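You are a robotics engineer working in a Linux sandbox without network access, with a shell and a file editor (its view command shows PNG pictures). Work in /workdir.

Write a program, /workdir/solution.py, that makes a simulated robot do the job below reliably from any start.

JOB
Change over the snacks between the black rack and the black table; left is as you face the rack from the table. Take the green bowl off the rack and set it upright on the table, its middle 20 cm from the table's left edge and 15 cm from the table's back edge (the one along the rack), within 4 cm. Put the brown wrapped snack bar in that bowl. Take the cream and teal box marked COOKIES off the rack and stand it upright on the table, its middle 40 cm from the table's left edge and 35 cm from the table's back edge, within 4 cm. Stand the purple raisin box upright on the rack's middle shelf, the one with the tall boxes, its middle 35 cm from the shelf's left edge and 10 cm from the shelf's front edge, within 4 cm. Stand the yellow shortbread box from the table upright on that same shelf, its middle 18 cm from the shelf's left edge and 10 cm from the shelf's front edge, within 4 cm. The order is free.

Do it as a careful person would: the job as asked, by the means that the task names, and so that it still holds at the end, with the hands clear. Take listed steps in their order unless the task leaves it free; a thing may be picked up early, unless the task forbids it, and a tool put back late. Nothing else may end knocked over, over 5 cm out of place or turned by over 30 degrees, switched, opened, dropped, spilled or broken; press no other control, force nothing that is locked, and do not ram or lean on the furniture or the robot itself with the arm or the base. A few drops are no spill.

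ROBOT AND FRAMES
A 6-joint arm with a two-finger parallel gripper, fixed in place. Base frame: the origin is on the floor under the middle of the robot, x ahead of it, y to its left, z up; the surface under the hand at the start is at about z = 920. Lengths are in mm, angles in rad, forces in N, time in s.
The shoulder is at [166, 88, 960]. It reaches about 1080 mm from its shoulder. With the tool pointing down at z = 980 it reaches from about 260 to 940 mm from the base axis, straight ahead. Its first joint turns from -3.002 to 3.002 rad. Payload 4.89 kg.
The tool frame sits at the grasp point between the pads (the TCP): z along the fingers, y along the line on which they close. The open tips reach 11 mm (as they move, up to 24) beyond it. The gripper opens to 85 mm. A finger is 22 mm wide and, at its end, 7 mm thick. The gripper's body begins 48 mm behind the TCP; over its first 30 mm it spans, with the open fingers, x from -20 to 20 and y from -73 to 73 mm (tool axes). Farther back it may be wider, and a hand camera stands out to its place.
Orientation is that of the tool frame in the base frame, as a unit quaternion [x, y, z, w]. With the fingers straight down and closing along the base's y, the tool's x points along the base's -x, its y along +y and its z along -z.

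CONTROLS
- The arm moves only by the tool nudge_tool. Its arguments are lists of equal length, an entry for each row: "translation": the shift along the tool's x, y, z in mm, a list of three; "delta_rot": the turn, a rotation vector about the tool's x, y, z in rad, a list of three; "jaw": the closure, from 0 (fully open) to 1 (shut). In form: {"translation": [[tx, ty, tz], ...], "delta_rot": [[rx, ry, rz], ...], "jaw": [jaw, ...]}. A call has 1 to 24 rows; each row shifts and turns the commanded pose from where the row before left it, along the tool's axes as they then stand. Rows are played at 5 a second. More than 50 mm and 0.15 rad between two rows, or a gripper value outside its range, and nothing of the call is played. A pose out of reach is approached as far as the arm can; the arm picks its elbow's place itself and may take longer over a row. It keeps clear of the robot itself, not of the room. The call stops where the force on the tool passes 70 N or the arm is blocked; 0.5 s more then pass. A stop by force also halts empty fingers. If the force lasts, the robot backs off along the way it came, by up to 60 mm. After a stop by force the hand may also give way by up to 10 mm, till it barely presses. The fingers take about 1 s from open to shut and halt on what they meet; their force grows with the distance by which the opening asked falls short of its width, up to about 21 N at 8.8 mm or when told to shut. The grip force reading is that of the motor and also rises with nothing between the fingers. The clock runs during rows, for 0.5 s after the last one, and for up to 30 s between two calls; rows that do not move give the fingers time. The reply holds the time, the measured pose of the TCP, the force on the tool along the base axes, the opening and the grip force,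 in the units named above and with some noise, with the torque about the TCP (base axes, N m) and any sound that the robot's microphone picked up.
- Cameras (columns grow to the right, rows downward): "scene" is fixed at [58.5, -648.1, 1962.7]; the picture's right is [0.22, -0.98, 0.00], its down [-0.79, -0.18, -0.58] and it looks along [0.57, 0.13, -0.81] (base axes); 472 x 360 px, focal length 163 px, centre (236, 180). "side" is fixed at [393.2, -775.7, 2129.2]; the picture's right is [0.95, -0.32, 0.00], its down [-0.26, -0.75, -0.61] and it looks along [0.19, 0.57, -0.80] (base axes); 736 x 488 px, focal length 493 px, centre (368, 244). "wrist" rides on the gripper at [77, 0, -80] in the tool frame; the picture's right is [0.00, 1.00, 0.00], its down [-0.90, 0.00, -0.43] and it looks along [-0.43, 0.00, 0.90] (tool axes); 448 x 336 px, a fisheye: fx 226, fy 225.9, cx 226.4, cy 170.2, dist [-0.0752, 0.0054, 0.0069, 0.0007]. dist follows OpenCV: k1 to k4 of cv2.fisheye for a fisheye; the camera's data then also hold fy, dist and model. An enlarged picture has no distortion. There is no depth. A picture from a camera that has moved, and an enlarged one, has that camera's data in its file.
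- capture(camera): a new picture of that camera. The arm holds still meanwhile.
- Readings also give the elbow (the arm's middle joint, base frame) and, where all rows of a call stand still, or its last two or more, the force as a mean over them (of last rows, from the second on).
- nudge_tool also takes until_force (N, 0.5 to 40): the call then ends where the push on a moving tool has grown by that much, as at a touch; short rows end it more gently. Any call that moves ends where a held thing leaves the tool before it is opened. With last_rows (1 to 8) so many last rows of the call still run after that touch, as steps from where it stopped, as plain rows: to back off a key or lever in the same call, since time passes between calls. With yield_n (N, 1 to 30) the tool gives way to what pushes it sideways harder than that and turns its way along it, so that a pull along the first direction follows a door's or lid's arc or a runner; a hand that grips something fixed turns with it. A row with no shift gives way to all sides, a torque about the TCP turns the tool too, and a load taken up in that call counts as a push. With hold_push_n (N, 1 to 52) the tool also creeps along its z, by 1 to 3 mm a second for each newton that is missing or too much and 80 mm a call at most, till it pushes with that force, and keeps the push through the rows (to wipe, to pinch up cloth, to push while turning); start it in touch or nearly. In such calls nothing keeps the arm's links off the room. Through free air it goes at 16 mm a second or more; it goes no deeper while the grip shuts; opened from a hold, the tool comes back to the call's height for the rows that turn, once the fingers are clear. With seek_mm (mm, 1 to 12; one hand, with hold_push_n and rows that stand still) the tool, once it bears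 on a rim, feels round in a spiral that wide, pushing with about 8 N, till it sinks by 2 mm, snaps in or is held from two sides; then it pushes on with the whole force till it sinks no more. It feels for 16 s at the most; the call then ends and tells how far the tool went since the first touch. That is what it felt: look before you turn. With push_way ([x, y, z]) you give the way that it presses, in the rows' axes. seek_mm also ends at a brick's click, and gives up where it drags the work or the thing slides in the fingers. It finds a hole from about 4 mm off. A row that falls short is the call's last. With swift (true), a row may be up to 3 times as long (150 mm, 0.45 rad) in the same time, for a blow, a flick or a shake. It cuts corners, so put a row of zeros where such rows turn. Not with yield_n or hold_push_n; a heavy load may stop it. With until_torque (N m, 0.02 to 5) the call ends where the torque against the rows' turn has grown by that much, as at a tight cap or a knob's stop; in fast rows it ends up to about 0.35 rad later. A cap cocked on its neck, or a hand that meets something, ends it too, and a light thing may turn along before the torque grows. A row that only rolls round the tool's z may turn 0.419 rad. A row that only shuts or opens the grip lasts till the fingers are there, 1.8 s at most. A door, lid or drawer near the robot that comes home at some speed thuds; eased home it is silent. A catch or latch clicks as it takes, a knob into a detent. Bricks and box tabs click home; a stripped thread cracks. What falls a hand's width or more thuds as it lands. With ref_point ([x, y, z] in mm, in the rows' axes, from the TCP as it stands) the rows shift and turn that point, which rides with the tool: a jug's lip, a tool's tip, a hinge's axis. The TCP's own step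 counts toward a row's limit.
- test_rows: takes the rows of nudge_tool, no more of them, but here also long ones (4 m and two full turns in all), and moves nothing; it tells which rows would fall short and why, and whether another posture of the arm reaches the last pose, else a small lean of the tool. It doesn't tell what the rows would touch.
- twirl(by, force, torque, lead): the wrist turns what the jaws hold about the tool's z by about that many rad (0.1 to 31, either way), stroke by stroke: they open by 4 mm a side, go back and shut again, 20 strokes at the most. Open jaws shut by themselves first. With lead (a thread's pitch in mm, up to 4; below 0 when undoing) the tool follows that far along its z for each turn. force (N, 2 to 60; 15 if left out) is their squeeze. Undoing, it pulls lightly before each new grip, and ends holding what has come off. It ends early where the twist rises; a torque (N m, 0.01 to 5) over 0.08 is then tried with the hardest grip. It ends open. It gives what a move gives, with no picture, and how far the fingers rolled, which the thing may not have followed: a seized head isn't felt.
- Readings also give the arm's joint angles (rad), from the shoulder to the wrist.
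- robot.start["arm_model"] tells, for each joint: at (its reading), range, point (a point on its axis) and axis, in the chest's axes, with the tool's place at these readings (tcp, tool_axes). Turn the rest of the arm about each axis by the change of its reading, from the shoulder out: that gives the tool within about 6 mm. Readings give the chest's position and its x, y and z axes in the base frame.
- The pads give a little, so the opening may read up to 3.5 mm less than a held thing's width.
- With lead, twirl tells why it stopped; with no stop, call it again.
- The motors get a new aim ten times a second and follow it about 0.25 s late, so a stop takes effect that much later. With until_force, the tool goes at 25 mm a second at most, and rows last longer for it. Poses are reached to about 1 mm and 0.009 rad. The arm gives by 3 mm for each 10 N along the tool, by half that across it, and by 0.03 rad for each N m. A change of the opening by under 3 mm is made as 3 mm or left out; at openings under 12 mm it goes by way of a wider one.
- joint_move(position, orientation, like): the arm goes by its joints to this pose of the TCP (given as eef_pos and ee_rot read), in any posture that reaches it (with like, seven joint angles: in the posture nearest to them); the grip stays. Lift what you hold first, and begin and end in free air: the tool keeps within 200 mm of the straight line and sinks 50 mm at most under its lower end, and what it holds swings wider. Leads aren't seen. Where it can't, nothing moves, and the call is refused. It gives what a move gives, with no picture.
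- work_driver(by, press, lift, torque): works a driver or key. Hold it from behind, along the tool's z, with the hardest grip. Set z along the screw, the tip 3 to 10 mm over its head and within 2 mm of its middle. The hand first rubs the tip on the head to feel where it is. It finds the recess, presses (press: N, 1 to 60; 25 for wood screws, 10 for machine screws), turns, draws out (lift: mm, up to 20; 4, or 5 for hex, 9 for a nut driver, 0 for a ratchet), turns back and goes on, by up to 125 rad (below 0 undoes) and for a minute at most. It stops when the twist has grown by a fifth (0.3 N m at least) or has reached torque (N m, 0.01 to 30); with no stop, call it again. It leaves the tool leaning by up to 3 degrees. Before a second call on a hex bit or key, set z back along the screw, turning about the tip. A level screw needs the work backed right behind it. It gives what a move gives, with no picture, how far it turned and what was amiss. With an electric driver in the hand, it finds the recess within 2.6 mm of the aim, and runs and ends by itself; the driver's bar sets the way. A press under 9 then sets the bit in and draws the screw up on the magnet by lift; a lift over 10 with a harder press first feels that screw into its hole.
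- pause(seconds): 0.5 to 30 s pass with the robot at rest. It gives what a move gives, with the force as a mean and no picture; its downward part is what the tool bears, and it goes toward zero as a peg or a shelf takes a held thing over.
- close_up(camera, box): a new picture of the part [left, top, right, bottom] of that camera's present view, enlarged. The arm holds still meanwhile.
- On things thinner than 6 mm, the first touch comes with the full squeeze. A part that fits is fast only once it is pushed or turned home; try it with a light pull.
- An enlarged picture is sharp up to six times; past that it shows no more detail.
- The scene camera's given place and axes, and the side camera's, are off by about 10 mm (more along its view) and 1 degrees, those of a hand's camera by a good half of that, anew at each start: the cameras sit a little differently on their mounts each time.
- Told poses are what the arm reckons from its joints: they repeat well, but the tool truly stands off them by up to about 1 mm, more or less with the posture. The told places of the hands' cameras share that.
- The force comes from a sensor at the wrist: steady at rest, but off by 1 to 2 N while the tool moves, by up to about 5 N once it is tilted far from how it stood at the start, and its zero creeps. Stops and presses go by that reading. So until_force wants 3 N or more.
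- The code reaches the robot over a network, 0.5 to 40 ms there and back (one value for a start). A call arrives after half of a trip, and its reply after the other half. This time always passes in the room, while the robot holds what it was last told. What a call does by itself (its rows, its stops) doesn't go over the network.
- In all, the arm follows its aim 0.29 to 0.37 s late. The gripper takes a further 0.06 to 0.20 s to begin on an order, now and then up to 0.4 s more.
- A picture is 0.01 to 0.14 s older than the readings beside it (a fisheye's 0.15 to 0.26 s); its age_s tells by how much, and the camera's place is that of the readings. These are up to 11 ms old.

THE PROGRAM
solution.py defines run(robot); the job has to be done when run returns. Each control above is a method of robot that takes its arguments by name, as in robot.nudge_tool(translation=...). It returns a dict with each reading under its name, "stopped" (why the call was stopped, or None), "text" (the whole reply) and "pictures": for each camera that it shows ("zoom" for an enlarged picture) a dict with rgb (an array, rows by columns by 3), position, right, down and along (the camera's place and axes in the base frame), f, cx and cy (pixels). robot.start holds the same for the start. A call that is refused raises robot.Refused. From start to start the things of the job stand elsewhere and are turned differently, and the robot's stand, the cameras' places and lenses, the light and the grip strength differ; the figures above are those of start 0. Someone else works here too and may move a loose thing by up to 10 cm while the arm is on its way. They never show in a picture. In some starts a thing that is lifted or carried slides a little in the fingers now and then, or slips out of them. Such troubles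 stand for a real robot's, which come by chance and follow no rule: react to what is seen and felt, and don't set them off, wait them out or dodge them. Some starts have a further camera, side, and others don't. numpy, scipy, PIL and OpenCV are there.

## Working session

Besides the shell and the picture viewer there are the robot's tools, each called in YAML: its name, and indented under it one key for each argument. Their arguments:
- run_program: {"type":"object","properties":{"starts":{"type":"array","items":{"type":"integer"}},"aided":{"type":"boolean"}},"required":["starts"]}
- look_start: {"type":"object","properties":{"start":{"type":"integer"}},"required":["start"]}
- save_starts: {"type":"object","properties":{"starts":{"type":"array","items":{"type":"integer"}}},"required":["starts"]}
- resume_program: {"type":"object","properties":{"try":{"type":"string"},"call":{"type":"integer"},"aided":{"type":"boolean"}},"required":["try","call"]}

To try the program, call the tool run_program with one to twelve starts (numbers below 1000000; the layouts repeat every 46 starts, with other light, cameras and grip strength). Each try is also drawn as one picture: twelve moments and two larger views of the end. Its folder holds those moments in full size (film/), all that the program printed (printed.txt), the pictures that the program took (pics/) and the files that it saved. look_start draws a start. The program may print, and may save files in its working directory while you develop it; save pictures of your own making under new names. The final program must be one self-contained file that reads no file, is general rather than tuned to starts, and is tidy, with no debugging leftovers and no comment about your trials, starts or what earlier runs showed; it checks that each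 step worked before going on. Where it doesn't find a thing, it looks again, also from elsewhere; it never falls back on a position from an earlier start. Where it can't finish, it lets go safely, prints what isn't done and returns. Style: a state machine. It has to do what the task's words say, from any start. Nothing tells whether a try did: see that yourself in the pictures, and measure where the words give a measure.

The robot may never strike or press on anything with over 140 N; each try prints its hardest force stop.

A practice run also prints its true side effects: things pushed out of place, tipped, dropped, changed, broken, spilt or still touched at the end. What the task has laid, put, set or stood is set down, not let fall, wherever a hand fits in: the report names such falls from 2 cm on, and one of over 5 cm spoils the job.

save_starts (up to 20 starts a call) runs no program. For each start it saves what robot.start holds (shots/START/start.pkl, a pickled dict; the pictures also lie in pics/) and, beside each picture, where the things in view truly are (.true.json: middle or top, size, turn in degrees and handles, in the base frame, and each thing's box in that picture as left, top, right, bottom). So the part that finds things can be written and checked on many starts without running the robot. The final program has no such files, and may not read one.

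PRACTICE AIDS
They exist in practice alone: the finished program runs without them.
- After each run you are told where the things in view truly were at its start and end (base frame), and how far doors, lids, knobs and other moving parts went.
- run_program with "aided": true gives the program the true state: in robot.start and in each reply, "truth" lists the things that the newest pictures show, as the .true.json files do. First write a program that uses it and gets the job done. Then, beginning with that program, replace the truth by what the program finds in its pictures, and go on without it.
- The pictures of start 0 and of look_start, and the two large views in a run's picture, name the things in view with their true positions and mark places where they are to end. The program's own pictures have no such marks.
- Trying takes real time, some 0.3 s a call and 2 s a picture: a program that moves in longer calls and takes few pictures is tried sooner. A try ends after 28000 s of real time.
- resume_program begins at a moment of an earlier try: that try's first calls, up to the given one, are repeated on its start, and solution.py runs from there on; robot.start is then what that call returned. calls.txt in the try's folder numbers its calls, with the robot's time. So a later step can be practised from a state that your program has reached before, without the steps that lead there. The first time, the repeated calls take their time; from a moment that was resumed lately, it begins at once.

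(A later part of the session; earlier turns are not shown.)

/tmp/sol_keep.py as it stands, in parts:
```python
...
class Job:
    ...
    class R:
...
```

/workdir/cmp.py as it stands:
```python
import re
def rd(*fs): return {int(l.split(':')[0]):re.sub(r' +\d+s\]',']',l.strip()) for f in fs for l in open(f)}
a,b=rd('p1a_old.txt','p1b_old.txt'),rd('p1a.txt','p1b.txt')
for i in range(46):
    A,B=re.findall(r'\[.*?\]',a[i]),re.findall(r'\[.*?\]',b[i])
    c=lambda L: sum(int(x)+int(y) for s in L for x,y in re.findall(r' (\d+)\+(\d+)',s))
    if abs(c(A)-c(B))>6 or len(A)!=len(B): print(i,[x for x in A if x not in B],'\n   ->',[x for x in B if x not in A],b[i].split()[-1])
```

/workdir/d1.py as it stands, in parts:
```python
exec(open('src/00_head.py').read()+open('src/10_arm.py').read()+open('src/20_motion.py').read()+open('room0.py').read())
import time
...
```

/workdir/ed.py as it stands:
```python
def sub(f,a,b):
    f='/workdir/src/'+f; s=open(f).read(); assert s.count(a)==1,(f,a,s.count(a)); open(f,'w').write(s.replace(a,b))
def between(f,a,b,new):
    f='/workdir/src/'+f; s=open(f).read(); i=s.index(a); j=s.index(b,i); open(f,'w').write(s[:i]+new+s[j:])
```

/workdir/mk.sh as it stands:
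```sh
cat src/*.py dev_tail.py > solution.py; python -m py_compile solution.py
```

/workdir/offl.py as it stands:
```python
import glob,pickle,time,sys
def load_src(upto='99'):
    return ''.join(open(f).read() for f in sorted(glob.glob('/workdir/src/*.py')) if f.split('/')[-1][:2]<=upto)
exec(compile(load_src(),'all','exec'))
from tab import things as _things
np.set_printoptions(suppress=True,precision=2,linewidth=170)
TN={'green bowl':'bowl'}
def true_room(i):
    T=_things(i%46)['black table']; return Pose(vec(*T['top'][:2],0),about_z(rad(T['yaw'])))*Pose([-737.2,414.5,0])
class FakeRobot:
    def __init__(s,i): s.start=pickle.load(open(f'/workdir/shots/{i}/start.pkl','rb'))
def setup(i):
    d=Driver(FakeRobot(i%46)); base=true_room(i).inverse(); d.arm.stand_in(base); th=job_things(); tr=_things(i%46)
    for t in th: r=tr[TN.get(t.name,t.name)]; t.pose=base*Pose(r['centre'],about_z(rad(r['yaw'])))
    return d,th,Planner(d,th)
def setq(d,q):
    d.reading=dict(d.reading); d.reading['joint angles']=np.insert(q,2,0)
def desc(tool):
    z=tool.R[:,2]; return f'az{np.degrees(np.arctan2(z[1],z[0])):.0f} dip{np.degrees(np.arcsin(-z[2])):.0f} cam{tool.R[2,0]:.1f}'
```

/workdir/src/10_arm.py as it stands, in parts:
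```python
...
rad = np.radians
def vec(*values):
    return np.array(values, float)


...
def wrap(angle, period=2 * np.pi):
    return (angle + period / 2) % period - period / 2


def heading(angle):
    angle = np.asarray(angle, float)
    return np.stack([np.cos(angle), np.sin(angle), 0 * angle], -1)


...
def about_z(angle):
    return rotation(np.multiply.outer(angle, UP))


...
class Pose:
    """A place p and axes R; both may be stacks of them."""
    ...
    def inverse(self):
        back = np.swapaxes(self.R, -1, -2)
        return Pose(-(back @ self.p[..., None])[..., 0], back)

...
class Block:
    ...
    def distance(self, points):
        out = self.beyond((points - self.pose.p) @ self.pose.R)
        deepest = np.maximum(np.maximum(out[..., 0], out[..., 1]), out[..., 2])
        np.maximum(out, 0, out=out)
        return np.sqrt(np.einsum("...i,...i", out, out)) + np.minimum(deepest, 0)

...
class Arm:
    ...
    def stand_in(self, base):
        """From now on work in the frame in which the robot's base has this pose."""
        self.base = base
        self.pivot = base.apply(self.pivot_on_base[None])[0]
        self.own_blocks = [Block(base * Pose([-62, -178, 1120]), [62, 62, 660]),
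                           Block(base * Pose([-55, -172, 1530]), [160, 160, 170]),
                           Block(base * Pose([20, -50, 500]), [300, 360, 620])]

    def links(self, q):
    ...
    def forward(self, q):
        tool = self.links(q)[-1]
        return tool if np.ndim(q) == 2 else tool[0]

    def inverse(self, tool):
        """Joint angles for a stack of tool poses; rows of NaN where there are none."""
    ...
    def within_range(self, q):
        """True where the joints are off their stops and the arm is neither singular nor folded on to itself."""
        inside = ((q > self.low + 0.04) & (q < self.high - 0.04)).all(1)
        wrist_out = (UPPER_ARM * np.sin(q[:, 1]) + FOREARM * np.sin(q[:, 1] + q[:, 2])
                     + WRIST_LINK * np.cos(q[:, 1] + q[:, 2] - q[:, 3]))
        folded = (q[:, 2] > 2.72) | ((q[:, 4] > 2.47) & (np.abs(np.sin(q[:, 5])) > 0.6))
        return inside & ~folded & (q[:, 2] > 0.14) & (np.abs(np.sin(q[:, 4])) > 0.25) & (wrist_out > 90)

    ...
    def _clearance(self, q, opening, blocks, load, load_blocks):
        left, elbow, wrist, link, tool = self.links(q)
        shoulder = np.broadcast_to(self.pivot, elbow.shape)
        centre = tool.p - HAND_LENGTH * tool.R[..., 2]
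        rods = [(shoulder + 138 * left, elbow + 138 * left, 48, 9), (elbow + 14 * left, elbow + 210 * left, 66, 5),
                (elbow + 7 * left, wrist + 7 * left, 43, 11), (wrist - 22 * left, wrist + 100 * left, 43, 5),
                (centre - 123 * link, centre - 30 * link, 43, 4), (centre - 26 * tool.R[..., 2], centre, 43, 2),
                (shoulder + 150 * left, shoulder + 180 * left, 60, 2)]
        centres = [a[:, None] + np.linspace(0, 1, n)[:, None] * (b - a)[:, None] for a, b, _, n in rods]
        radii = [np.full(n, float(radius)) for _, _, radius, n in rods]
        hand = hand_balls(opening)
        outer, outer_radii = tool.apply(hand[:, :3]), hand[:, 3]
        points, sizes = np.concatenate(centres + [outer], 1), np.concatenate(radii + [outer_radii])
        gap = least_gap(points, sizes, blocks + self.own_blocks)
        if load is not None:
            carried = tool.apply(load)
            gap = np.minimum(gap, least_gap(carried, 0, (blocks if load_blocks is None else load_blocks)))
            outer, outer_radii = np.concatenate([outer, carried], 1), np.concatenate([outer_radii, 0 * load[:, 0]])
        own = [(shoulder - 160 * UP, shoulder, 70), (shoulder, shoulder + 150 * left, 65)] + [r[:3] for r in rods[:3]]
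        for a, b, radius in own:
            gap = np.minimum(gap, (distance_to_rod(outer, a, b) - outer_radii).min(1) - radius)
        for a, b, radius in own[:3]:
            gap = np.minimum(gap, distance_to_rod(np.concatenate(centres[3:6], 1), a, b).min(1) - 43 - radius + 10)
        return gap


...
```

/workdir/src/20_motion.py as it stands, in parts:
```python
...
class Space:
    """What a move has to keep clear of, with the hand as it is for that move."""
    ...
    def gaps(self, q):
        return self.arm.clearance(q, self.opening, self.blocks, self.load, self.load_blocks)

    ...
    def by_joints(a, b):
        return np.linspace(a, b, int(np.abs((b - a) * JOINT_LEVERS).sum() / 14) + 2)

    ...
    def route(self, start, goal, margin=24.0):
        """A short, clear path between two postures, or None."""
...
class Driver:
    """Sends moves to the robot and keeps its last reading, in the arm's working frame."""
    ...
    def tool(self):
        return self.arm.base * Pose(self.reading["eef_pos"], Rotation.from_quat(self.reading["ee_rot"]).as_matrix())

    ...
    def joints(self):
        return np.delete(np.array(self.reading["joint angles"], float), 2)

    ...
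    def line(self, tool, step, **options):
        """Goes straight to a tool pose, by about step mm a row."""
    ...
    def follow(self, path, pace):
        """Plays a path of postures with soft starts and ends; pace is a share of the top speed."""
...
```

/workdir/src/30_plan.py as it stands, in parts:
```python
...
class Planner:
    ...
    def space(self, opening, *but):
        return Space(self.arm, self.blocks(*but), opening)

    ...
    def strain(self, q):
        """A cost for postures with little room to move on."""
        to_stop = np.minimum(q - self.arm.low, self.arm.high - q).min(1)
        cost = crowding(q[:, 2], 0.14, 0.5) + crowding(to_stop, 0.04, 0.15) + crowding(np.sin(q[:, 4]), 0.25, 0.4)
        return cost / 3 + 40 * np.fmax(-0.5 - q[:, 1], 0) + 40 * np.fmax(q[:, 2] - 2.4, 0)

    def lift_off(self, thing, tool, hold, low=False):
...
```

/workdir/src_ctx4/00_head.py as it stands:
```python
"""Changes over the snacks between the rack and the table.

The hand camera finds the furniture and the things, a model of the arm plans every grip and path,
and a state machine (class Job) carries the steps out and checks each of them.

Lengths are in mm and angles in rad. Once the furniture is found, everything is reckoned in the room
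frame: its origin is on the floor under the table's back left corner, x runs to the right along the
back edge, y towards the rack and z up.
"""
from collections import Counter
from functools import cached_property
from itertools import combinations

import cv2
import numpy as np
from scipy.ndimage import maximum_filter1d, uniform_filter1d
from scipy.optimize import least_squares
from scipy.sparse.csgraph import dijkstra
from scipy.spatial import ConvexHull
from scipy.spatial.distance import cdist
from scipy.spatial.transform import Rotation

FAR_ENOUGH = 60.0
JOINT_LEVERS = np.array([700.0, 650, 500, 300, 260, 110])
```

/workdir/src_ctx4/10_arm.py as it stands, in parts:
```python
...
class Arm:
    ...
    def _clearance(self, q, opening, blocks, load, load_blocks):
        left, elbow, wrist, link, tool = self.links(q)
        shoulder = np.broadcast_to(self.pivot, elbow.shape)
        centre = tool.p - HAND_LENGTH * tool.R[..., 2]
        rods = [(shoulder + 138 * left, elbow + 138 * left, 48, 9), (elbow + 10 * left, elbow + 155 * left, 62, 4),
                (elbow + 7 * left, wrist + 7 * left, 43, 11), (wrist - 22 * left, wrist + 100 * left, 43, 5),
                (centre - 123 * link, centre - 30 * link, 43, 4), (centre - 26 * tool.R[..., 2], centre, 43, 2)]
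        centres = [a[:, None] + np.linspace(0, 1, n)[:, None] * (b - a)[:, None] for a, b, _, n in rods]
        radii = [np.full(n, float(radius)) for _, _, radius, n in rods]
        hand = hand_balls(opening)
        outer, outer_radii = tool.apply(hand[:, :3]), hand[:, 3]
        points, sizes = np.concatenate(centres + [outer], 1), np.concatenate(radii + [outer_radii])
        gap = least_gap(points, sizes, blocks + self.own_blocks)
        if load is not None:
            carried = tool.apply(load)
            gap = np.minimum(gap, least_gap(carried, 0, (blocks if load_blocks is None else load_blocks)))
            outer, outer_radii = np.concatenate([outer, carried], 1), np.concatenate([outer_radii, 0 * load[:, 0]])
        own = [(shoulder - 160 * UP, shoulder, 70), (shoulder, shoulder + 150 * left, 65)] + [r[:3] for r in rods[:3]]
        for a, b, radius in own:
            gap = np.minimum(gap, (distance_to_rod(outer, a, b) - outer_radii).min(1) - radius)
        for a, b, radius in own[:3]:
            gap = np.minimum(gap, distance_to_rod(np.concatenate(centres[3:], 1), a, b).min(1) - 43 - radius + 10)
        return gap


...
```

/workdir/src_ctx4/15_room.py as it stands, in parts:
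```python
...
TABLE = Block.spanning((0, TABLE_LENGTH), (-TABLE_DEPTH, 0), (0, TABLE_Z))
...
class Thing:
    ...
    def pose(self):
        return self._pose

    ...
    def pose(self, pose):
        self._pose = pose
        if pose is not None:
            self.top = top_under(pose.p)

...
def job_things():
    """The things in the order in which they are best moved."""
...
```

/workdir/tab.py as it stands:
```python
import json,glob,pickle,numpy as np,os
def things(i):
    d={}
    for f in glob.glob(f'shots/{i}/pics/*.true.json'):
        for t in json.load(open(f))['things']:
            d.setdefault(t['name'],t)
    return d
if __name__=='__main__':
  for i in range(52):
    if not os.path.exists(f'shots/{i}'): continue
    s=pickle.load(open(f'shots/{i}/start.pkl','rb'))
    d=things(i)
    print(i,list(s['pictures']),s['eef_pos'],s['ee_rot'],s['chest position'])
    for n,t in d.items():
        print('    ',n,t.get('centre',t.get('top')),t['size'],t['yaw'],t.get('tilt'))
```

```bash
cd /workdir; python - <<'E'
from ed import *
sub('10_arm.py','''        folded = (q[:, 2] > 2.72) | ((q[:, 4] > 2.47) & (np.abs(np.sin(q[:, 5])) > 0.6))
        return inside & ~folded & (q[:, 2] > 0.14)''','''        return inside & (q[:, 2] > 0.14) & (q[:, 2] < 2.72)''')
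sub('30_plan.py','''        return cost / 3 + 40 * np.fmax(-0.5 - q[:, 1], 0) + 40 * np.fmax(q[:, 2] - 2.4, 0)
''','''        folded = np.fmax([-0.5 - q[:, 1], q[:, 2] - 2.4, 3 * (q[:, 4] - 2.3) * np.sin(q[:, 5]) ** 2], 0)
        return cost / 3 + 40 * folded.sum(0)
''')
E
time sh p1b.sh; python cmp.py
```

```text
0 ['[coo 27+5 sk0 d27  D50]', '[sho 27+7 sk8 d30  h52 D40]'] 
   -> ['[coo 30+9 sk8 d27  D50]', '[sho 25+25 sk0 d45  h26 D12]'] 5s
4 ['[sho 37+7 sk0 d30  h52 D20]', '[rai 12+7 sk8 d27  h52 D40]'] 
   -> ['[sho 45+5 sk-16 d40  h52 D20]', '[rai 21+18 sk-8 d30  h40 D30]'] 9s
6 ['[sho 27+6 sk-8 d30  h52 D40]'] 
   -> ['[sho 35+6 sk-16 d27  h52 D40]'] 4s
7 ['[sho 39+6 sk-8 d40  h52 D20]', '[rai 6+6 sk0 d24  h52 D40]'] 
   -> ['[sho 25+25 sk0 d45  h26 D12]', '[rai 10+7 sk-8 d27  h52 D40]'] 4s
9 ['[coo 54+4 sk24 d27  D50]', '[sho 34+7 sk-16 d30  h52 D40]', '[rai 29+7 sk24 d27  h52 D40]', '[sna 0+8 sk0 d90]'] 
   -> ['[coo 61+9 sk24 d27  D50]', '[sho 34+8 sk-16 d30  h52 D40]', '[rai 45+6 sk24 d30  h52 D50]', '[sna 25+8 sk-20 d75]'] 12s
11 ['[coo 27+4 sk0 d27  D40]', '[sho 35+6 sk0 d40  h52 D20]'] 
   -> ['[coo 28+7 sk0 d30  D40]', '[sho 27+25 sk8 d45  h26 D12]'] 4s
14 ['[coo 27+4 sk0 d27  D50]', '[sho 24+7 sk0 d30  h52 D40]', '[rai 6+7 sk0 d30  h52 D50]'] 
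   -> ['[coo 27+9 sk0 d27  D50]', '[sho 27+7 sk8 d30  h52 D40]', '[rai 36+8 sk24 d27  h52 D40]'] 6s
16 ['[shoPARK 17+20 sk0 d65  D20]', '[sho 35+7 sk0 d40  h52 D20]', '[rai 9+7 sk8 d27  h52 D40]'] 
   -> ['[sho 47+6 sk-24 d30  h52 D40]', '[rai 13+7 sk8 d27  h52 D40]'] 4s
20 ['[rai 27+35 sk-8 d35  h26 D20]'] 
   -> ['[rai 43+34 sk-16 d35  h26 D20]'] 5s
25 ['[coo 27+4 sk0 d27  D50]'] 
   -> ['[coo 30+9 sk8 d27  D50]'] 4s
28 ['[rai 6+9 sk0 d27  h52 D40]'] 
   -> ['[rai 24+7 sk-16 d24  h52 D40]'] 4s
31 ['[rai 6+6 sk0 d24  h52 D50]'] 
   -> ['[rai 17+6 sk-8 d24  h52 D50]'] 4s
33 ['[rai 6+7 sk0 d24  h52 D50]'] 
   -> ['[rai 13+9 sk0 d27  h52 D40]'] 4s
34 ['[rai 3+7 sk0 d15  h52 D50]'] 
   -> ['[rai 14+7 sk-8 d15  h52 D50]'] 4s
42 ['[coo 24+7 sk0 d15  D50]', '[rai 8+6 sk8 d24  h52 D50]'] 
   -> ['[coo 24+8 sk0 d15  D50]', '[rai 18+6 sk8 d24  h52 D50]'] 5s
44 ['[sho 24+7 sk0 d30  h52 D40]', '[rai 6+7 sk0 d24  h52 D40]'] 
   -> ['[sho 27+6 sk-8 d30  h52 D40]', '[rai 17+9 sk8 d27  h52 D40]'] 4s
45 ['[rai 23+7 sk16 d12  h52 D50]'] 
   -> ['[rai 47+6 sk24 d18  h52 D30]'] 4s
real	2m0.711s
user	3m40.087s
sys	0m2.649s
```

```bash
cd /workdir; cat > probe_tail.py <<'E'
def run(robot):
    np.set_printoptions(suppress=True,precision=3,linewidth=200)
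    d=Driver(robot); arm=d.arm
    T=[t for t in robot.start['truth'] if t['name']=='black table'][0]
    arm.stand_in((Pose(vec(*T['top'][:2],0),about_z(rad(T['yaw'])))*Pose([-737.2,414.5,0])).inverse())
    th=job_things(); tr={t['name']:t for t in robot.start['truth']}
    for t in th: r=tr[{'green bowl':'bowl'}.get(t.name,t.name)]; t.pose=arm.base*Pose(r['centre'],about_z(rad(r['yaw'])))
    sp=Planner(d,th).space(85); print(arm.pivot,arm.base.yaw)
    for rest in PROBES:
        q1=rad(-30)-arm.base.yaw; q=vec(q1,*rest); print(q,sp.gaps(q))
        path=sp.route(d.joints,q,15)
        if path is None: print('no route'); continue
        print(d.follow(path,0.5)); 
        for k in range(50):
            q[0]-=0.02
            r=d.line(arm.forward(q),2)
            if r or 'leant' in d.reading['text'] or abs(d.joints[0]-q[0])>0.05:
                left,elbow=arm.links(d.joints)[:2]; print(d.joints.tolist(),'left',left,sp.gaps(d.joints),d.reading['text'][-250:]); break
        else: print('free',d.joints,sp.gaps(d.joints))
        q[0]=q1; d.follow(Space.by_joints(d.joints,q),0.5)
PROBES=[(-0.15,0.6,0.45,0.8,-1),(-0.6,2.2,1.9,0.8,-1),(0.4,1.2,1.6,1.2,-1)]
E
cat > b3.py <<'E'
from offl import *
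exec(open('probe_tail.py').read())
for i in (14,15,27,31,37,42):
  d,th,P=setup(i); arm=d.arm; sp=P.space(85); print(i,arm.pivot,np.degrees(arm.base.yaw))
  for rest in PROBES:
    Q=np.array([vec(rad(a)-arm.base.yaw,*rest) for a in range(-30,-91,-10)]); print(sp.gaps(Q).round(),Space(arm,[],85).gaps(Q).round(),arm.within_range(Q).all())
E
python b3.py
```

```text
14 [-187.62 -357.86  959.9 ] 45.00000000000001
[ 27.  18.   4.  -9. -16. -19. -27.] [27. 18. 10.  4.  1.  2.  6.] True
[ 45.  22.   4. -12. -23. -22. -27.] [ 60.  39.  13. -12. -23. -22. -26.] True
[ 45.  22.   4.  -9. -32. -64. -47.] [ 60.  47.  25.  -4. -32. -64. -47.] True
15 [-187.06 -457.7   960.  ] 45.00000000000001
[ 27.  18.   3. -21. -41. -49. -51.] [27. 18. 10.  4.  1.  2.  6.] True
[ 45.  22.   3. -21. -41. -49. -51.] [ 60.  39.  13. -12. -23. -22. -27.] True
[ 45.  22.   3. -21. -41. -64. -51.] [ 60.  47.  24.  -4. -32. -64. -48.] True
27 [-186.85 -457.63  959.9 ] 45.00000000000001
[ 27.  18.   3. -21. -42. -49. -52.] [27. 18. 10.  4.  1.  2.  6.] True
[ 45.  22.   3. -21. -42. -49. -52.] [ 60.  39.  13. -12. -23. -22. -27.] True
[ 45.  22.   3. -21. -42. -64. -52.] [ 60.  47.  25.  -4. -32. -64. -47.] True
31 [-187.06 -457.56  959.9 ] 45.00000000000001
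[ 27.  18.   3. -21. -41. -49. -51.] [27. 18. 10.  4.  1.  2.  6.] True
[ 45.  22.   3. -21. -41. -49. -51.] [ 60.  39.  13. -12. -23. -22. -26.] True
[ 45.  22.   3. -21. -41. -64. -51.] [ 60.  47.  25.  -4. -32. -64. -47.] True
37 [-186.99 -457.63  960.  ] 45.00000000000001
[ 27.  18.   3. -21. -41. -49. -51.] [27. 18. 10.  4.  1.  2.  6.] True
[ 45.  22.   3. -21. -41. -49. -51.] [ 60.  39.  13. -12. -23. -22. -27.] True
[ 45.  22.   3. -21. -41. -64. -51.] [ 60.  47.  25.  -4. -32. -64. -47.] True
42 [-187.84 -357.93  959.9 ] 45.00000000000001
[ 27.  18.   4.  -9. -16. -19. -27.] [27. 18. 10.  4.  1.  2.  6.] True
[ 46.  22.   4. -12. -23. -22. -27.] [ 60.  39.  13. -12. -23. -22. -27.] True
[ 46.  22.   4.  -9. -32. -64. -48.] [ 60.  47.  24.  -4. -32. -64. -48.] True
```

```bash
cd /workdir; sed -i 's/^PROBES=.*/PROBES=[(-0.6,2.2,1.9,0.8,-1),(0.4,1.2,1.6,1.2,-1),(-0.2,0.45,0.25,0.7,-1)]/' probe_tail.py; cat src/00_head.py src/10_arm.py src/15_room.py src/20_motion.py src/30_plan.py probe_tail.py > solution.py
```

```text
(no output)
```

run_program:
  starts: [14,15]
  aided: true

```text
start 14: the program ran to its end; ended at 147 s after 75 calls; force stops 0; side effects: none; picture: runs/041_start14/film.png
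truly, at the start (base frame, mm): bowl middle [749.0, 103.0, 1290.0], turned 91.0 degrees; black table top [674.0, -694.0, 920.0], turned -45.0 degrees; cookie box middle [902.0, -93.0, 1327.0], turned 136.0 degrees; raisin box middle [330.0, -278.0, 987.0], turned 44.0 degrees; rack's box shelf top [942.0, 118.0, 1265.0], turned -45.0 degrees; shortbread box middle [651.0, -438.0, 957.0], turned 45.0 degrees; snack bar middle [745.0, -251.0, 931.0], turned -24.0 degrees
truly, at the end (base frame, mm): bowl middle [749.0, 103.0, 1290.0], turned 91.0 degrees; black table top [674.0, -694.0, 920.0], turned -45.0 degrees; cookie box middle [902.0, -93.0, 1327.0], turned 136.0 degrees; raisin box middle [330.0, -278.0, 987.0], turned 44.0 degrees; rack's box shelf top [942.0, 118.0, 1265.0], turned -45.0 degrees; shortbread box middle [651.0, -438.0, 957.0], turned 45.0 degrees; snack bar middle [745.0, -251.0, 931.0], turned -24.0 degrees; mug middle [754.0, -91.0, 1614.0], turned -98.0 degrees
[-187.625 -357.861  959.9  ] 0.7853981633974484
[-1.309 -0.6    2.2    1.9    0.8   -1.   ] [45.464]
None
[-1.747, -0.604, 2.203, 1.908, 0.803, -0.993] left [[0.82  0.572 0.   ]] [-3.498] 993]
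elbow: [108.9, 236.0, 1309.8]
joints allow a turn about the tool's z of: [4.014, -1.92]
the upper arm leant on something, up to 19 N
chest position: [-0.1, 0.5, 959.9]
chest axes: [[1.0, 0.0, 0.0002], [0.0, 1.0, -0.0005], [-0.0002, 0.0005, 1.0]]
[-1.309  0.4    1.2    1.6    1.2   -1.   ] [45.464]
None
[-1.785, 0.398, 1.203, 1.604, 1.206, -1.004] left [[0.841 0.541 0.   ]] [-6.126] 004]
elbow: [32.0, -163.0, 1351.8]
joints allow a turn about the tool's z of: [4.014, -1.92]
the upper arm leant on something, up to 10 N
chest position: [-0.0, 0.3, 959.9]
chest axes: [[1.0, 0.0, 0.0001], [0.0, 1.0, -0.0003], [-0.0001, 0.0003, 1.0]]
[-1.309 -0.2    0.45   0.25   0.7   -1.   ] [45.464]
None
[-1.758, -0.199, 0.447, 0.23, 0.693, -1.018] left [[0.826 0.563 0.   ]] [-4.289] bout the tool's z of: [4.014, -1.92]
the upper arm leant on something, up to 36 N
chest position: [-0.6, 0.5, 960.0]
chest axes: [[1.0, -0.0001, 0.0006], [0.0001, 1.0, -0.0005], [-0.0006, 0.0005, 1.0]]
hardest press of base, trunk or arm so far: 34 N

start 15: the program ran to its end; ended at 149 s after 76 calls; force stops 0; side effects: none; picture: runs/041_start15/film.png
truly, at the start (base frame, mm): bowl middle [832.0, 188.0, 1290.0], turned 85.0 degrees; black table top [744.0, -623.0, 920.0], turned -45.0 degrees; cookie box middle [961.0, -50.0, 1327.0], turned 59.0 degrees; raisin box middle [461.0, -222.0, 987.0], turned 78.0 degrees; rack's box shelf top [1012.0, 188.0, 1265.0], turned -45.0 degrees; shortbread box middle [721.0, -368.0, 957.0], turned 45.0 degrees; snack bar middle [785.0, -156.0, 931.0], turned 179.0 degrees
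truly, at the end (base frame, mm): bowl middle [832.0, 188.0, 1290.0], turned 85.0 degrees; black table top [744.0, -623.0, 920.0], turned -45.0 degrees; cookie box middle [961.0, -50.0, 1327.0], turned 59.0 degrees; raisin box middle [461.0, -222.0, 987.0], turned 78.0 degrees; rack's box shelf top [1012.0, 188.0, 1265.0], turned -45.0 degrees; shortbread box middle [721.0, -368.0, 957.0], turned 45.0 degrees; snack bar middle [785.0, -156.0, 931.0], turned 179.0 degrees; mug middle [825.0, -20.0, 1614.0], turned -98.0 degrees
[-187.059 -457.704  960.   ] 0.7853981633974484
[-1.309 -0.6    2.2    1.9    0.8   -1.   ] [44.979]
None
[-1.745, -0.6, 2.203, 1.909, 0.803, -0.99] left [[0.819 0.574 0.   ]] [-6.49] .99]
elbow: [108.9, 235.0, 1310.9]
joints allow a turn about the tool's z of: [4.014, -1.92]
the upper arm leant on something, up to 18 N
chest position: [-0.3, 0.4, 960.0]
chest axes: [[1.0, 0.0, 0.0002], [0.0, 1.0, -0.0005], [-0.0002, 0.0005, 1.0]]
[-1.309  0.4    1.2    1.6    1.2   -1.   ] [44.979]
None
[-1.787, 0.398, 1.206, 1.609, 1.199, -0.995] left [[0.842 0.539 0.   ]] [-13.742] 995]
elbow: [30.9, -162.1, 1351.9]
joints allow a turn about the tool's z of: [4.014, -1.92]
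the upper arm leant on something, up to 16 N
chest position: [-0.3, 0.3, 960.0]
chest axes: [[1.0, 0.0, 0.0002], [0.0, 1.0, -0.0003], [-0.0002, 0.0003, 1.0]]
[-1.309 -0.2    0.45   0.25   0.7   -1.   ] [44.979]
None
[-1.747, -0.192, 0.438, 0.239, 0.7, -1.0] left [[0.82  0.572 0.   ]] [-6.839] 8, 0.239, 0.7, -1.0]
elbow: [81.1, 78.0, 1377.0]
joints allow a turn about the tool's z of: [4.014, -1.92]
the upper arm leant on something, up to 8 N
chest position: [-0.1, -0.0, 960.0]
chest axes: [[1.0, 0.0, 0.0], [0.0, 1.0, 0.0], [0.0, 0.0, 1.0]]
```

```bash
cd /workdir; python - <<'E'
from ed import *
sub('10_arm.py','''(centre - 26 * tool.R[..., 2], centre, 43, 2),
                (shoulder + 150 * left, shoulder + 180 * left, 60, 2)]''','''(centre - 26 * tool.R[..., 2], centre, 43, 2)]''')
sub('10_arm.py','''np.concatenate(centres[3:6], 1)''','''np.concatenate(centres[3:], 1)''')
sub('10_arm.py','''        if load is not None:
            carried''','''        if TABLE in blocks:
            # The shoulder's cap keeps to its circle, so a smaller gap will do for it.
            gap = np.minimum(gap, 2.5 * (TABLE.distance(shoulder + 180 * left) - 60))
        if load is not None:
            carried''')
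sub('30_plan.py','3 * (q[:, 4] - 2.3) * np.sin','(q[:, 4] - 2.35) * np.sin')
E
grep -n "TABLE" src/30_plan.py; time sh p1b.sh; python cmp.py
```

```text
141:        grips.cost += crowding(self.space(opening, thing, TABLE).gaps_at(grips.tool), 5, 18)
142:        grips.cost[hand_gap(grips.tool, opening, TABLE) < 3] = np.inf
143:        grips.cost[Space(self.arm, [TABLE], opening).gaps_at(grips.tool.shifted(UP * 10)) < 12] = np.inf
158:        support = SHELF if thing.on_shelf else TABLE
190:        support = SHELF if poses.p[0, 2] > SHELF_Z else TABLE
258:            z = TABLE_Z
4 ['[sho 37+7 sk0 d30  h52 D20]', '[rai 12+7 sk8 d27  h52 D40]'] 
   -> ['[sho 25+26 sk0 d45  h26 D12]', '[rai 16+7 sk8 d27  h52 D40]'] 7s
6 ['[sho 27+6 sk-8 d30  h52 D40]'] 
   -> ['[sho 35+6 sk-16 d27  h52 D40]'] 4s
9 ['[coo 54+4 sk24 d27  D50]', '[sho 34+7 sk-16 d30  h52 D40]', '[rai 29+7 sk24 d27  h52 D40]', '[sna 0+8 sk0 d90]'] 
   -> ['[coo 61+9 sk24 d27  D50]', '[sho 34+8 sk-16 d30  h52 D40]', '[rai 34+6 sk24 d30  h52 D50]', '[sna 25+8 sk-20 d75]'] 12s
11 ['[coo 27+4 sk0 d27  D40]', '[sho 35+6 sk0 d40  h52 D20]'] 
   -> ['[coo 28+7 sk0 d30  D40]', '[sho 38+6 sk0 d40  h52 D20]'] 4s
14 ['[coo 27+4 sk0 d27  D50]', '[rai 6+7 sk0 d30  h52 D50]'] 
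   -> ['[coo 27+7 sk0 d27  D50]', '[rai 16+6 sk16 d30  h52 D50]'] 4s
16 ['[shoPARK 17+20 sk0 d65  D20]', '[sho 35+7 sk0 d40  h52 D20]', '[rai 9+7 sk8 d27  h52 D40]'] 
   -> ['[sho 47+6 sk-24 d30  h52 D40]', '[rai 10+7 sk8 d27  h52 D40]'] 10s
20 ['[rai 27+35 sk-8 d35  h26 D20]'] 
   -> ['[rai 43+34 sk-16 d35  h26 D20]'] 5s
28 ['[rai 6+9 sk0 d27  h52 D40]'] 
   -> ['[rai 24+7 sk-16 d24  h52 D40]'] 4s
31 ['[rai 6+6 sk0 d24  h52 D50]'] 
   -> ['[rai 17+6 sk-8 d24  h52 D50]'] 5s
33 ['[rai 6+7 sk0 d24  h52 D50]'] 
   -> ['[rai 13+9 sk0 d27  h52 D40]'] 5s
34 ['[rai 3+7 sk0 d15  h52 D50]'] 
   -> ['[rai 14+7 sk-8 d15  h52 D50]'] 4s
40 ['[coo 27+5 sk0 d27  D40]', '[sho 38+6 sk16 d21  h52 D40]', '[rai 28+18 sk16 d30  h40 D30]'] 
   -> ['[coo 28+6 sk0 d30  D40]', '[sho 26+7 sk0 d21  h52 D40]', '[rai 42+6 sk24 d24  h52 D40]'] 12s
42 ['[coo 24+7 sk0 d15  D50]', '[rai 8+6 sk8 d24  h52 D50]'] 
   -> ['[coo 24+8 sk0 d15  D50]', '[rai 18+6 sk8 d24  h52 D50]'] 5s
44 ['[sho 24+7 sk0 d30  h52 D40]', '[rai 6+7 sk0 d24  h52 D40]'] 
   -> ['[sho 27+6 sk-8 d30  h52 D40]', '[rai 17+9 sk8 d27  h52 D40]'] 5s
45 ['[rai 23+7 sk16 d12  h52 D50]'] 
   -> ['[rai 30+17 sk0 d30  h40 D30]'] 4s
real	2m12.155s
user	4m5.333s
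sys	0m2.874s
```

```bash
cd /workdir; cat > b4.py <<'E'
from offl import *
for i in range(46):
    d,th,P=setup(i); c=th[1]; off=c.pose.p-d.arm.pivot
    ends=[np.hypot(*(c.pose.p+s*81*heading(c.pose.yaw)-d.arm.pivot)[:2]) for s in (1,-1)]
    print(i,d.arm.pivot[:2].round(),'cookie',c.pose.p[:2].round(),'yaw %.0f'%np.degrees(wrap(c.pose.yaw,np.pi)),'bearing %.0f'%np.degrees(np.arctan2(off[1],off[0])),'dist %.0f near end %.0f'%(np.hypot(*off[:2]),min(ends)),'bowl',th[0].pose.p[:2].round())
E
python b4.py | sort -k1,1n | awk '{print}' | grep -E "near end (9[7-9]|10)"; grep -h PINCH p1a.txt p1b.txt | grep -o -E "^[0-9]+:|cooPINCH[^]]*" | paste - - 
```

```text
10 [-338. -508.] cookie [473. 153.] yaw -15 bearing 39 dist 1045 near end 1000 bowl [251. 259.]
36 [-270. -500.] cookie [483. 130.] yaw -52 bearing 40 dist 981 near end 982 bowl [238. 158.]
4:	cooPINCH 63+24 sk-48 d12  h10 D62 0s
12:	cooPINCH 34+24 sk-28 d18  h10 D79 0s
16:	cooPINCH 30+30 sk-22 d15  h10 D79 0s
18:	cooPINCH 64+31 sk48 d22  h10 D40 0s
22:	cooPINCH 37+18 sk-33 d22  h10 D79 1s
36:	cooPINCH 89+32 sk-55 d12  h10 D79 0s
42:	cooPINCH 37+18 sk-33 d22  h10 D79 0s
1:	cooPINCH 45+26 sk-38 d20  h10 D79 0s
17:	cooPINCH 45+30 sk-37 d18  h10 D79 0s
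21:	cooPINCH 36+24 sk-30 d18  h10 D79 1s
27:	cooPINCH 83+25 sk-52 d12  h10 D62 0s
39:	cooPINCH 42+27 sk-35 d15  h10 D79 0s
43:	cooPINCH 43+20 sk-38 d20  h10 D79 1s
```

look_start:
  start: 10

```text
t: 0.0
eef_pos: [350.8, -165.9, 1505.1]
ee_rot: [-0.001, 1.0, 0.0, 0.0]
wrist_force: [0.0, 0.0, 0.0]
ft_torque: [0.0, 0.0, 0.0]
opening: 85.2
grasp_force: 0.0
joint angles: [-0.93, 0.171, 0.0, 0.182, 0.353, 1.571, -0.93]
elbow: [109.0, -53.1, 1379.0]
chest position: [-0.0, 0.1, 960.1]
chest axes: [[1.0, 0.0004, 0.0], [-0.0004, 1.0, 0.0], [0.0, 0.0, 1.0]]
pictures: runs/042_start10/pics/000_scene.png, runs/042_start10/pics/000_wrist.png, runs/042_start10/pics/000_side.png
```

View /workdir/runs/042_start10/pics/000_side.png

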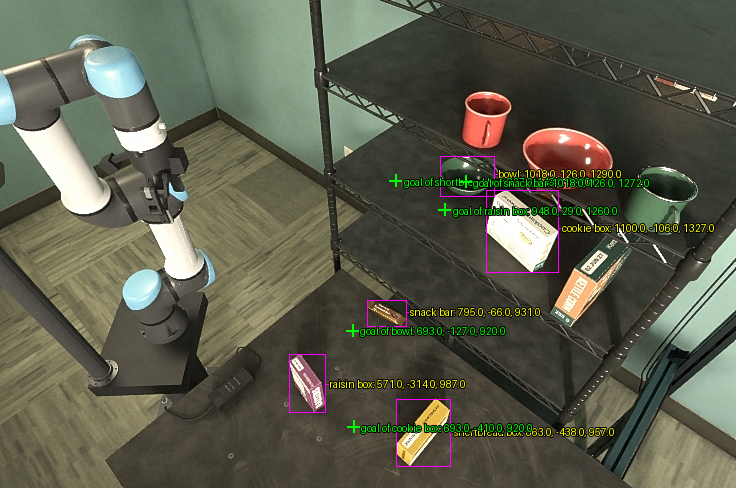

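```bash
cd /workdir
sh mk.sh
```

```text
(no output)
```

run_program:
  starts: [158,182,167,60,91,55]
  aided: true

```text
start 158: the program ran to its end; ended at 472 s after 205 calls; force stops 0; side effects: none; picture: runs/043_start158/film.png
truly, at the start (base frame, mm): bowl middle [725.0, -91.0, 1290.0], turned -126.0 degrees; black table top [674.0, -764.0, 920.0], turned -45.0 degrees; cookie box middle [860.0, -215.0, 1327.0], turned 19.0 degrees; raisin box middle [313.0, -377.0, 987.0], turned 142.0 degrees; rack's box shelf top [941.0, 47.0, 1265.0], turned -45.0 degrees; shortbread box middle [615.0, -570.0, 957.0], turned -145.0 degrees; snack bar middle [700.0, -382.0, 931.0], turned 162.0 degrees; mug middle [754.0, -161.0, 1614.0], turned -98.0 degrees
truly, at the end (base frame, mm): bowl middle [479.0, -199.0, 945.0], turned -23.0 degrees; black table top [674.0, -764.0, 920.0], turned -45.0 degrees; cookie box middle [482.0, -479.0, 982.0], turned 25.0 degrees; raisin box middle [733.0, -40.0, 1332.0], turned -154.0 degrees; rack's box shelf top [941.0, 47.0, 1265.0], turned -45.0 degrees; shortbread box middle [611.0, 81.0, 1302.0], turned -85.0 degrees; snack bar middle [470.0, -194.0, 958.0], turned 150.0 degrees; mug middle [754.0, -161.0, 1614.0], turned -98.0 degrees; bowl middle [876.0, -268.0, 1602.0], turned -45.0 degrees; kettle corn box middle [1011.0, -326.0, 1345.0], turned 41.0 degrees
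All done.
t 472 real 393 pics 45 room [ 1.1  2.3 -0.2]

start 182: the program ran to its end; ended at 506 s after 213 calls; force stops 0; side effects: none; picture: runs/043_start182/film.png
truly, at the start (base frame, mm): bowl middle [830.0, -55.0, 1290.0], turned -48.0 degrees; black table top [709.0, -800.0, 920.0], turned -45.0 degrees; cookie box middle [961.0, -162.0, 1327.0], turned 44.0 degrees; raisin box middle [412.0, -390.0, 987.0], turned 139.0 degrees; rack's box shelf top [977.0, 12.0, 1265.0], turned -45.0 degrees; shortbread box middle [686.0, -544.0, 957.0], turned 45.0 degrees; snack bar middle [641.0, -332.0, 931.0], turned -138.0 degrees
truly, at the end (base frame, mm): bowl middle [514.0, -235.0, 945.0], turned 46.0 degrees; black table top [709.0, -800.0, 920.0], turned -45.0 degrees; cookie box middle [517.0, -514.0, 982.0], turned 46.0 degrees; raisin box middle [767.0, -78.0, 1332.0], turned -166.0 degrees; rack's box shelf top [977.0, 12.0, 1265.0], turned -45.0 degrees; shortbread box middle [648.0, 45.0, 1302.0], turned 76.0 degrees; snack bar middle [507.0, -233.0, 959.0], turned 165.0 degrees; mug middle [790.0, -197.0, 1614.0], turned -98.0 degrees; bowl middle [911.0, -303.0, 1602.0], turned -45.0 degrees
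All done.
t 506 real 416 pics 45 room [1.  1.2 0.1]

start 167: the program ran to its end; ended at 561 s after 238 calls; force stops 0; side effects: none; picture: runs/043_start167/film.png
truly, at the start (base frame, mm): bowl middle [902.0, 94.0, 1290.0], turned 81.0 degrees; black table top [815.0, -694.0, 920.0], turned -45.0 degrees; cookie box middle [957.0, -171.0, 1327.0], turned -52.0 degrees; raisin box middle [541.0, -299.0, 987.0], turned 66.0 degrees; rack's box shelf top [1083.0, 118.0, 1265.0], turned -45.0 degrees; shortbread box middle [753.0, -486.0, 957.0], turned 21.0 degrees; snack bar middle [837.0, -258.0, 931.0], turned -17.0 degrees
truly, at the end (base frame, mm): bowl middle [618.0, -125.0, 945.0], turned -177.0 degrees; black table top [815.0, -694.0, 920.0], turned -45.0 degrees; cookie box middle [621.0, -408.0, 982.0], turned 65.0 degrees; raisin box middle [876.0, 32.0, 1332.0], turned 45.0 degrees; rack's box shelf top [1083.0, 118.0, 1265.0], turned -45.0 degrees; shortbread box middle [753.0, 150.0, 1302.0], turned 45.0 degrees; snack bar middle [609.0, -121.0, 959.0], turned -15.0 degrees; mug middle [896.0, -90.0, 1614.0], turned -98.0 degrees; bowl middle [1018.0, -197.0, 1602.0], turned -45.0 degrees
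  PLAY carry stopped in row 20: the held thing left the tool; the command [ 426.6 -392.3 1063. ] aim [ 421.5 -409.2 1046. ] 
carry: the cookie box has left the fingers
  down shortbread box dz 29
All done.
t 561 real 454 pics 50 room [ 1.7 -1.  -0.1]

start 60: the program ran to its end; ended at 542 s after 232 calls; force stops 0; side effects: none; picture: runs/043_start60/film.png
truly, at the start (base frame, mm): bowl middle [749.0, 103.0, 1290.0], turned 91.0 degrees; black table top [674.0, -694.0, 920.0], turned -45.0 degrees; cookie box middle [902.0, -93.0, 1327.0], turned 136.0 degrees; raisin box middle [330.0, -278.0, 987.0], turned 44.0 degrees; rack's box shelf top [942.0, 118.0, 1265.0], turned -45.0 degrees; shortbread box middle [651.0, -438.0, 957.0], turned 45.0 degrees; snack bar middle [745.0, -251.0, 931.0], turned -24.0 degrees
truly, at the end (base frame, mm): bowl middle [480.0, -125.0, 945.0], turned -150.0 degrees; black table top [674.0, -694.0, 920.0], turned -45.0 degrees; cookie box middle [478.0, -408.0, 982.0], turned 26.0 degrees; raisin box middle [732.0, 32.0, 1332.0], turned 55.0 degrees; rack's box shelf top [942.0, 118.0, 1265.0], turned -45.0 degrees; shortbread box middle [612.0, 151.0, 1302.0], turned 95.0 degrees; snack bar middle [472.0, -119.0, 959.0], turned -30.0 degrees; mug middle [754.0, -91.0, 1614.0], turned -98.0 degrees; bowl middle [876.0, -197.0, 1602.0], turned -45.0 degrees; kettle corn box middle [1010.0, -255.0, 1345.0], turned 41.0 degrees
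take: the fingers did not close on the snack bar
All done.
t 542 real 450 pics 50 room [ 3.8 -0.5 -0.1]

start 91: the program ran to its end; ended at 558 s after 231 calls; force stops 0; side effects: none; picture: runs/043_start91/film.png
truly, at the start (base frame, mm): bowl middle [755.0, -594.0, 1290.0], turned 170.0 degrees; black table top [86.0, -1067.0, 920.0], turned -90.0 degrees; cookie box middle [606.0, -810.0, 1327.0], turned -26.0 degrees; raisin box middle [135.0, -584.0, 987.0], turned 13.0 degrees; rack's box shelf top [849.0, -683.0, 1265.0], turned -90.0 degrees; shortbread box middle [250.0, -870.0, 957.0], turned 0.0 degrees; snack bar middle [424.0, -740.0, 931.0], turned 179.0 degrees
truly, at the end (base frame, mm): bowl middle [354.0, -526.0, 945.0], turned -91.0 degrees; black table top [86.0, -1067.0, 920.0], turned -90.0 degrees; cookie box middle [153.0, -727.0, 982.0], turned 10.0 degrees; raisin box middle [641.0, -597.0, 1332.0], turned 151.0 degrees; rack's box shelf top [849.0, -683.0, 1265.0], turned -90.0 degrees; shortbread box middle [638.0, -427.0, 1302.0], turned 179.0 degrees; snack bar middle [350.0, -517.0, 959.0], turned 120.0 degrees; mug middle [569.0, -698.0, 1614.0], turned -143.0 degrees; bowl middle [580.0, -859.0, 1602.0], turned -90.0 degrees; kettle corn box middle [634.0, -995.0, 1345.0], turned -4.0 degrees
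  follow 23 shortbread box [-88. -42.   0.] err [ 45.1 -84.1   1.6]
The shortbread box is not where it was.
All done.
t 558 real 429 pics 50 room [2.5 0.2 0. ]

start 55: the program ran to its end; ended at 576 s after 239 calls; force stops 0; side effects: none; picture: runs/043_start55/film.png
truly, at the start (base frame, mm): bowl middle [709.0, -116.0, 1290.0], turned -55.0 degrees; black table top [674.0, -835.0, 920.0], turned -45.0 degrees; cookie box middle [901.0, -267.0, 1327.0], turned 102.0 degrees; raisin box middle [314.0, -474.0, 987.0], turned -9.0 degrees; rack's box shelf top [942.0, -24.0, 1265.0], turned -45.0 degrees; shortbread box middle [622.0, -626.0, 957.0], turned -131.0 degrees; snack bar middle [728.0, -425.0, 931.0], turned -62.0 degrees
truly, at the end (base frame, mm): bowl middle [479.0, -266.0, 945.0], turned 45.0 degrees; black table top [674.0, -835.0, 920.0], turned -45.0 degrees; cookie box middle [490.0, -544.0, 982.0], turned -146.0 degrees; raisin box middle [736.0, -110.0, 1332.0], turned -135.0 degrees; rack's box shelf top [942.0, -24.0, 1265.0], turned -45.0 degrees; shortbread box middle [614.0, 13.0, 1302.0], turned -104.0 degrees; snack bar middle [475.0, -256.0, 959.0], turned -60.0 degrees; mug middle [754.0, -232.0, 1614.0], turned -98.0 degrees; bowl middle [876.0, -339.0, 1602.0], turned -45.0 degrees
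take: the fingers did not close on the snack bar
All done.
t 576 real 447 pics 50 room [ 0.8 -0.1 -0.1]
```

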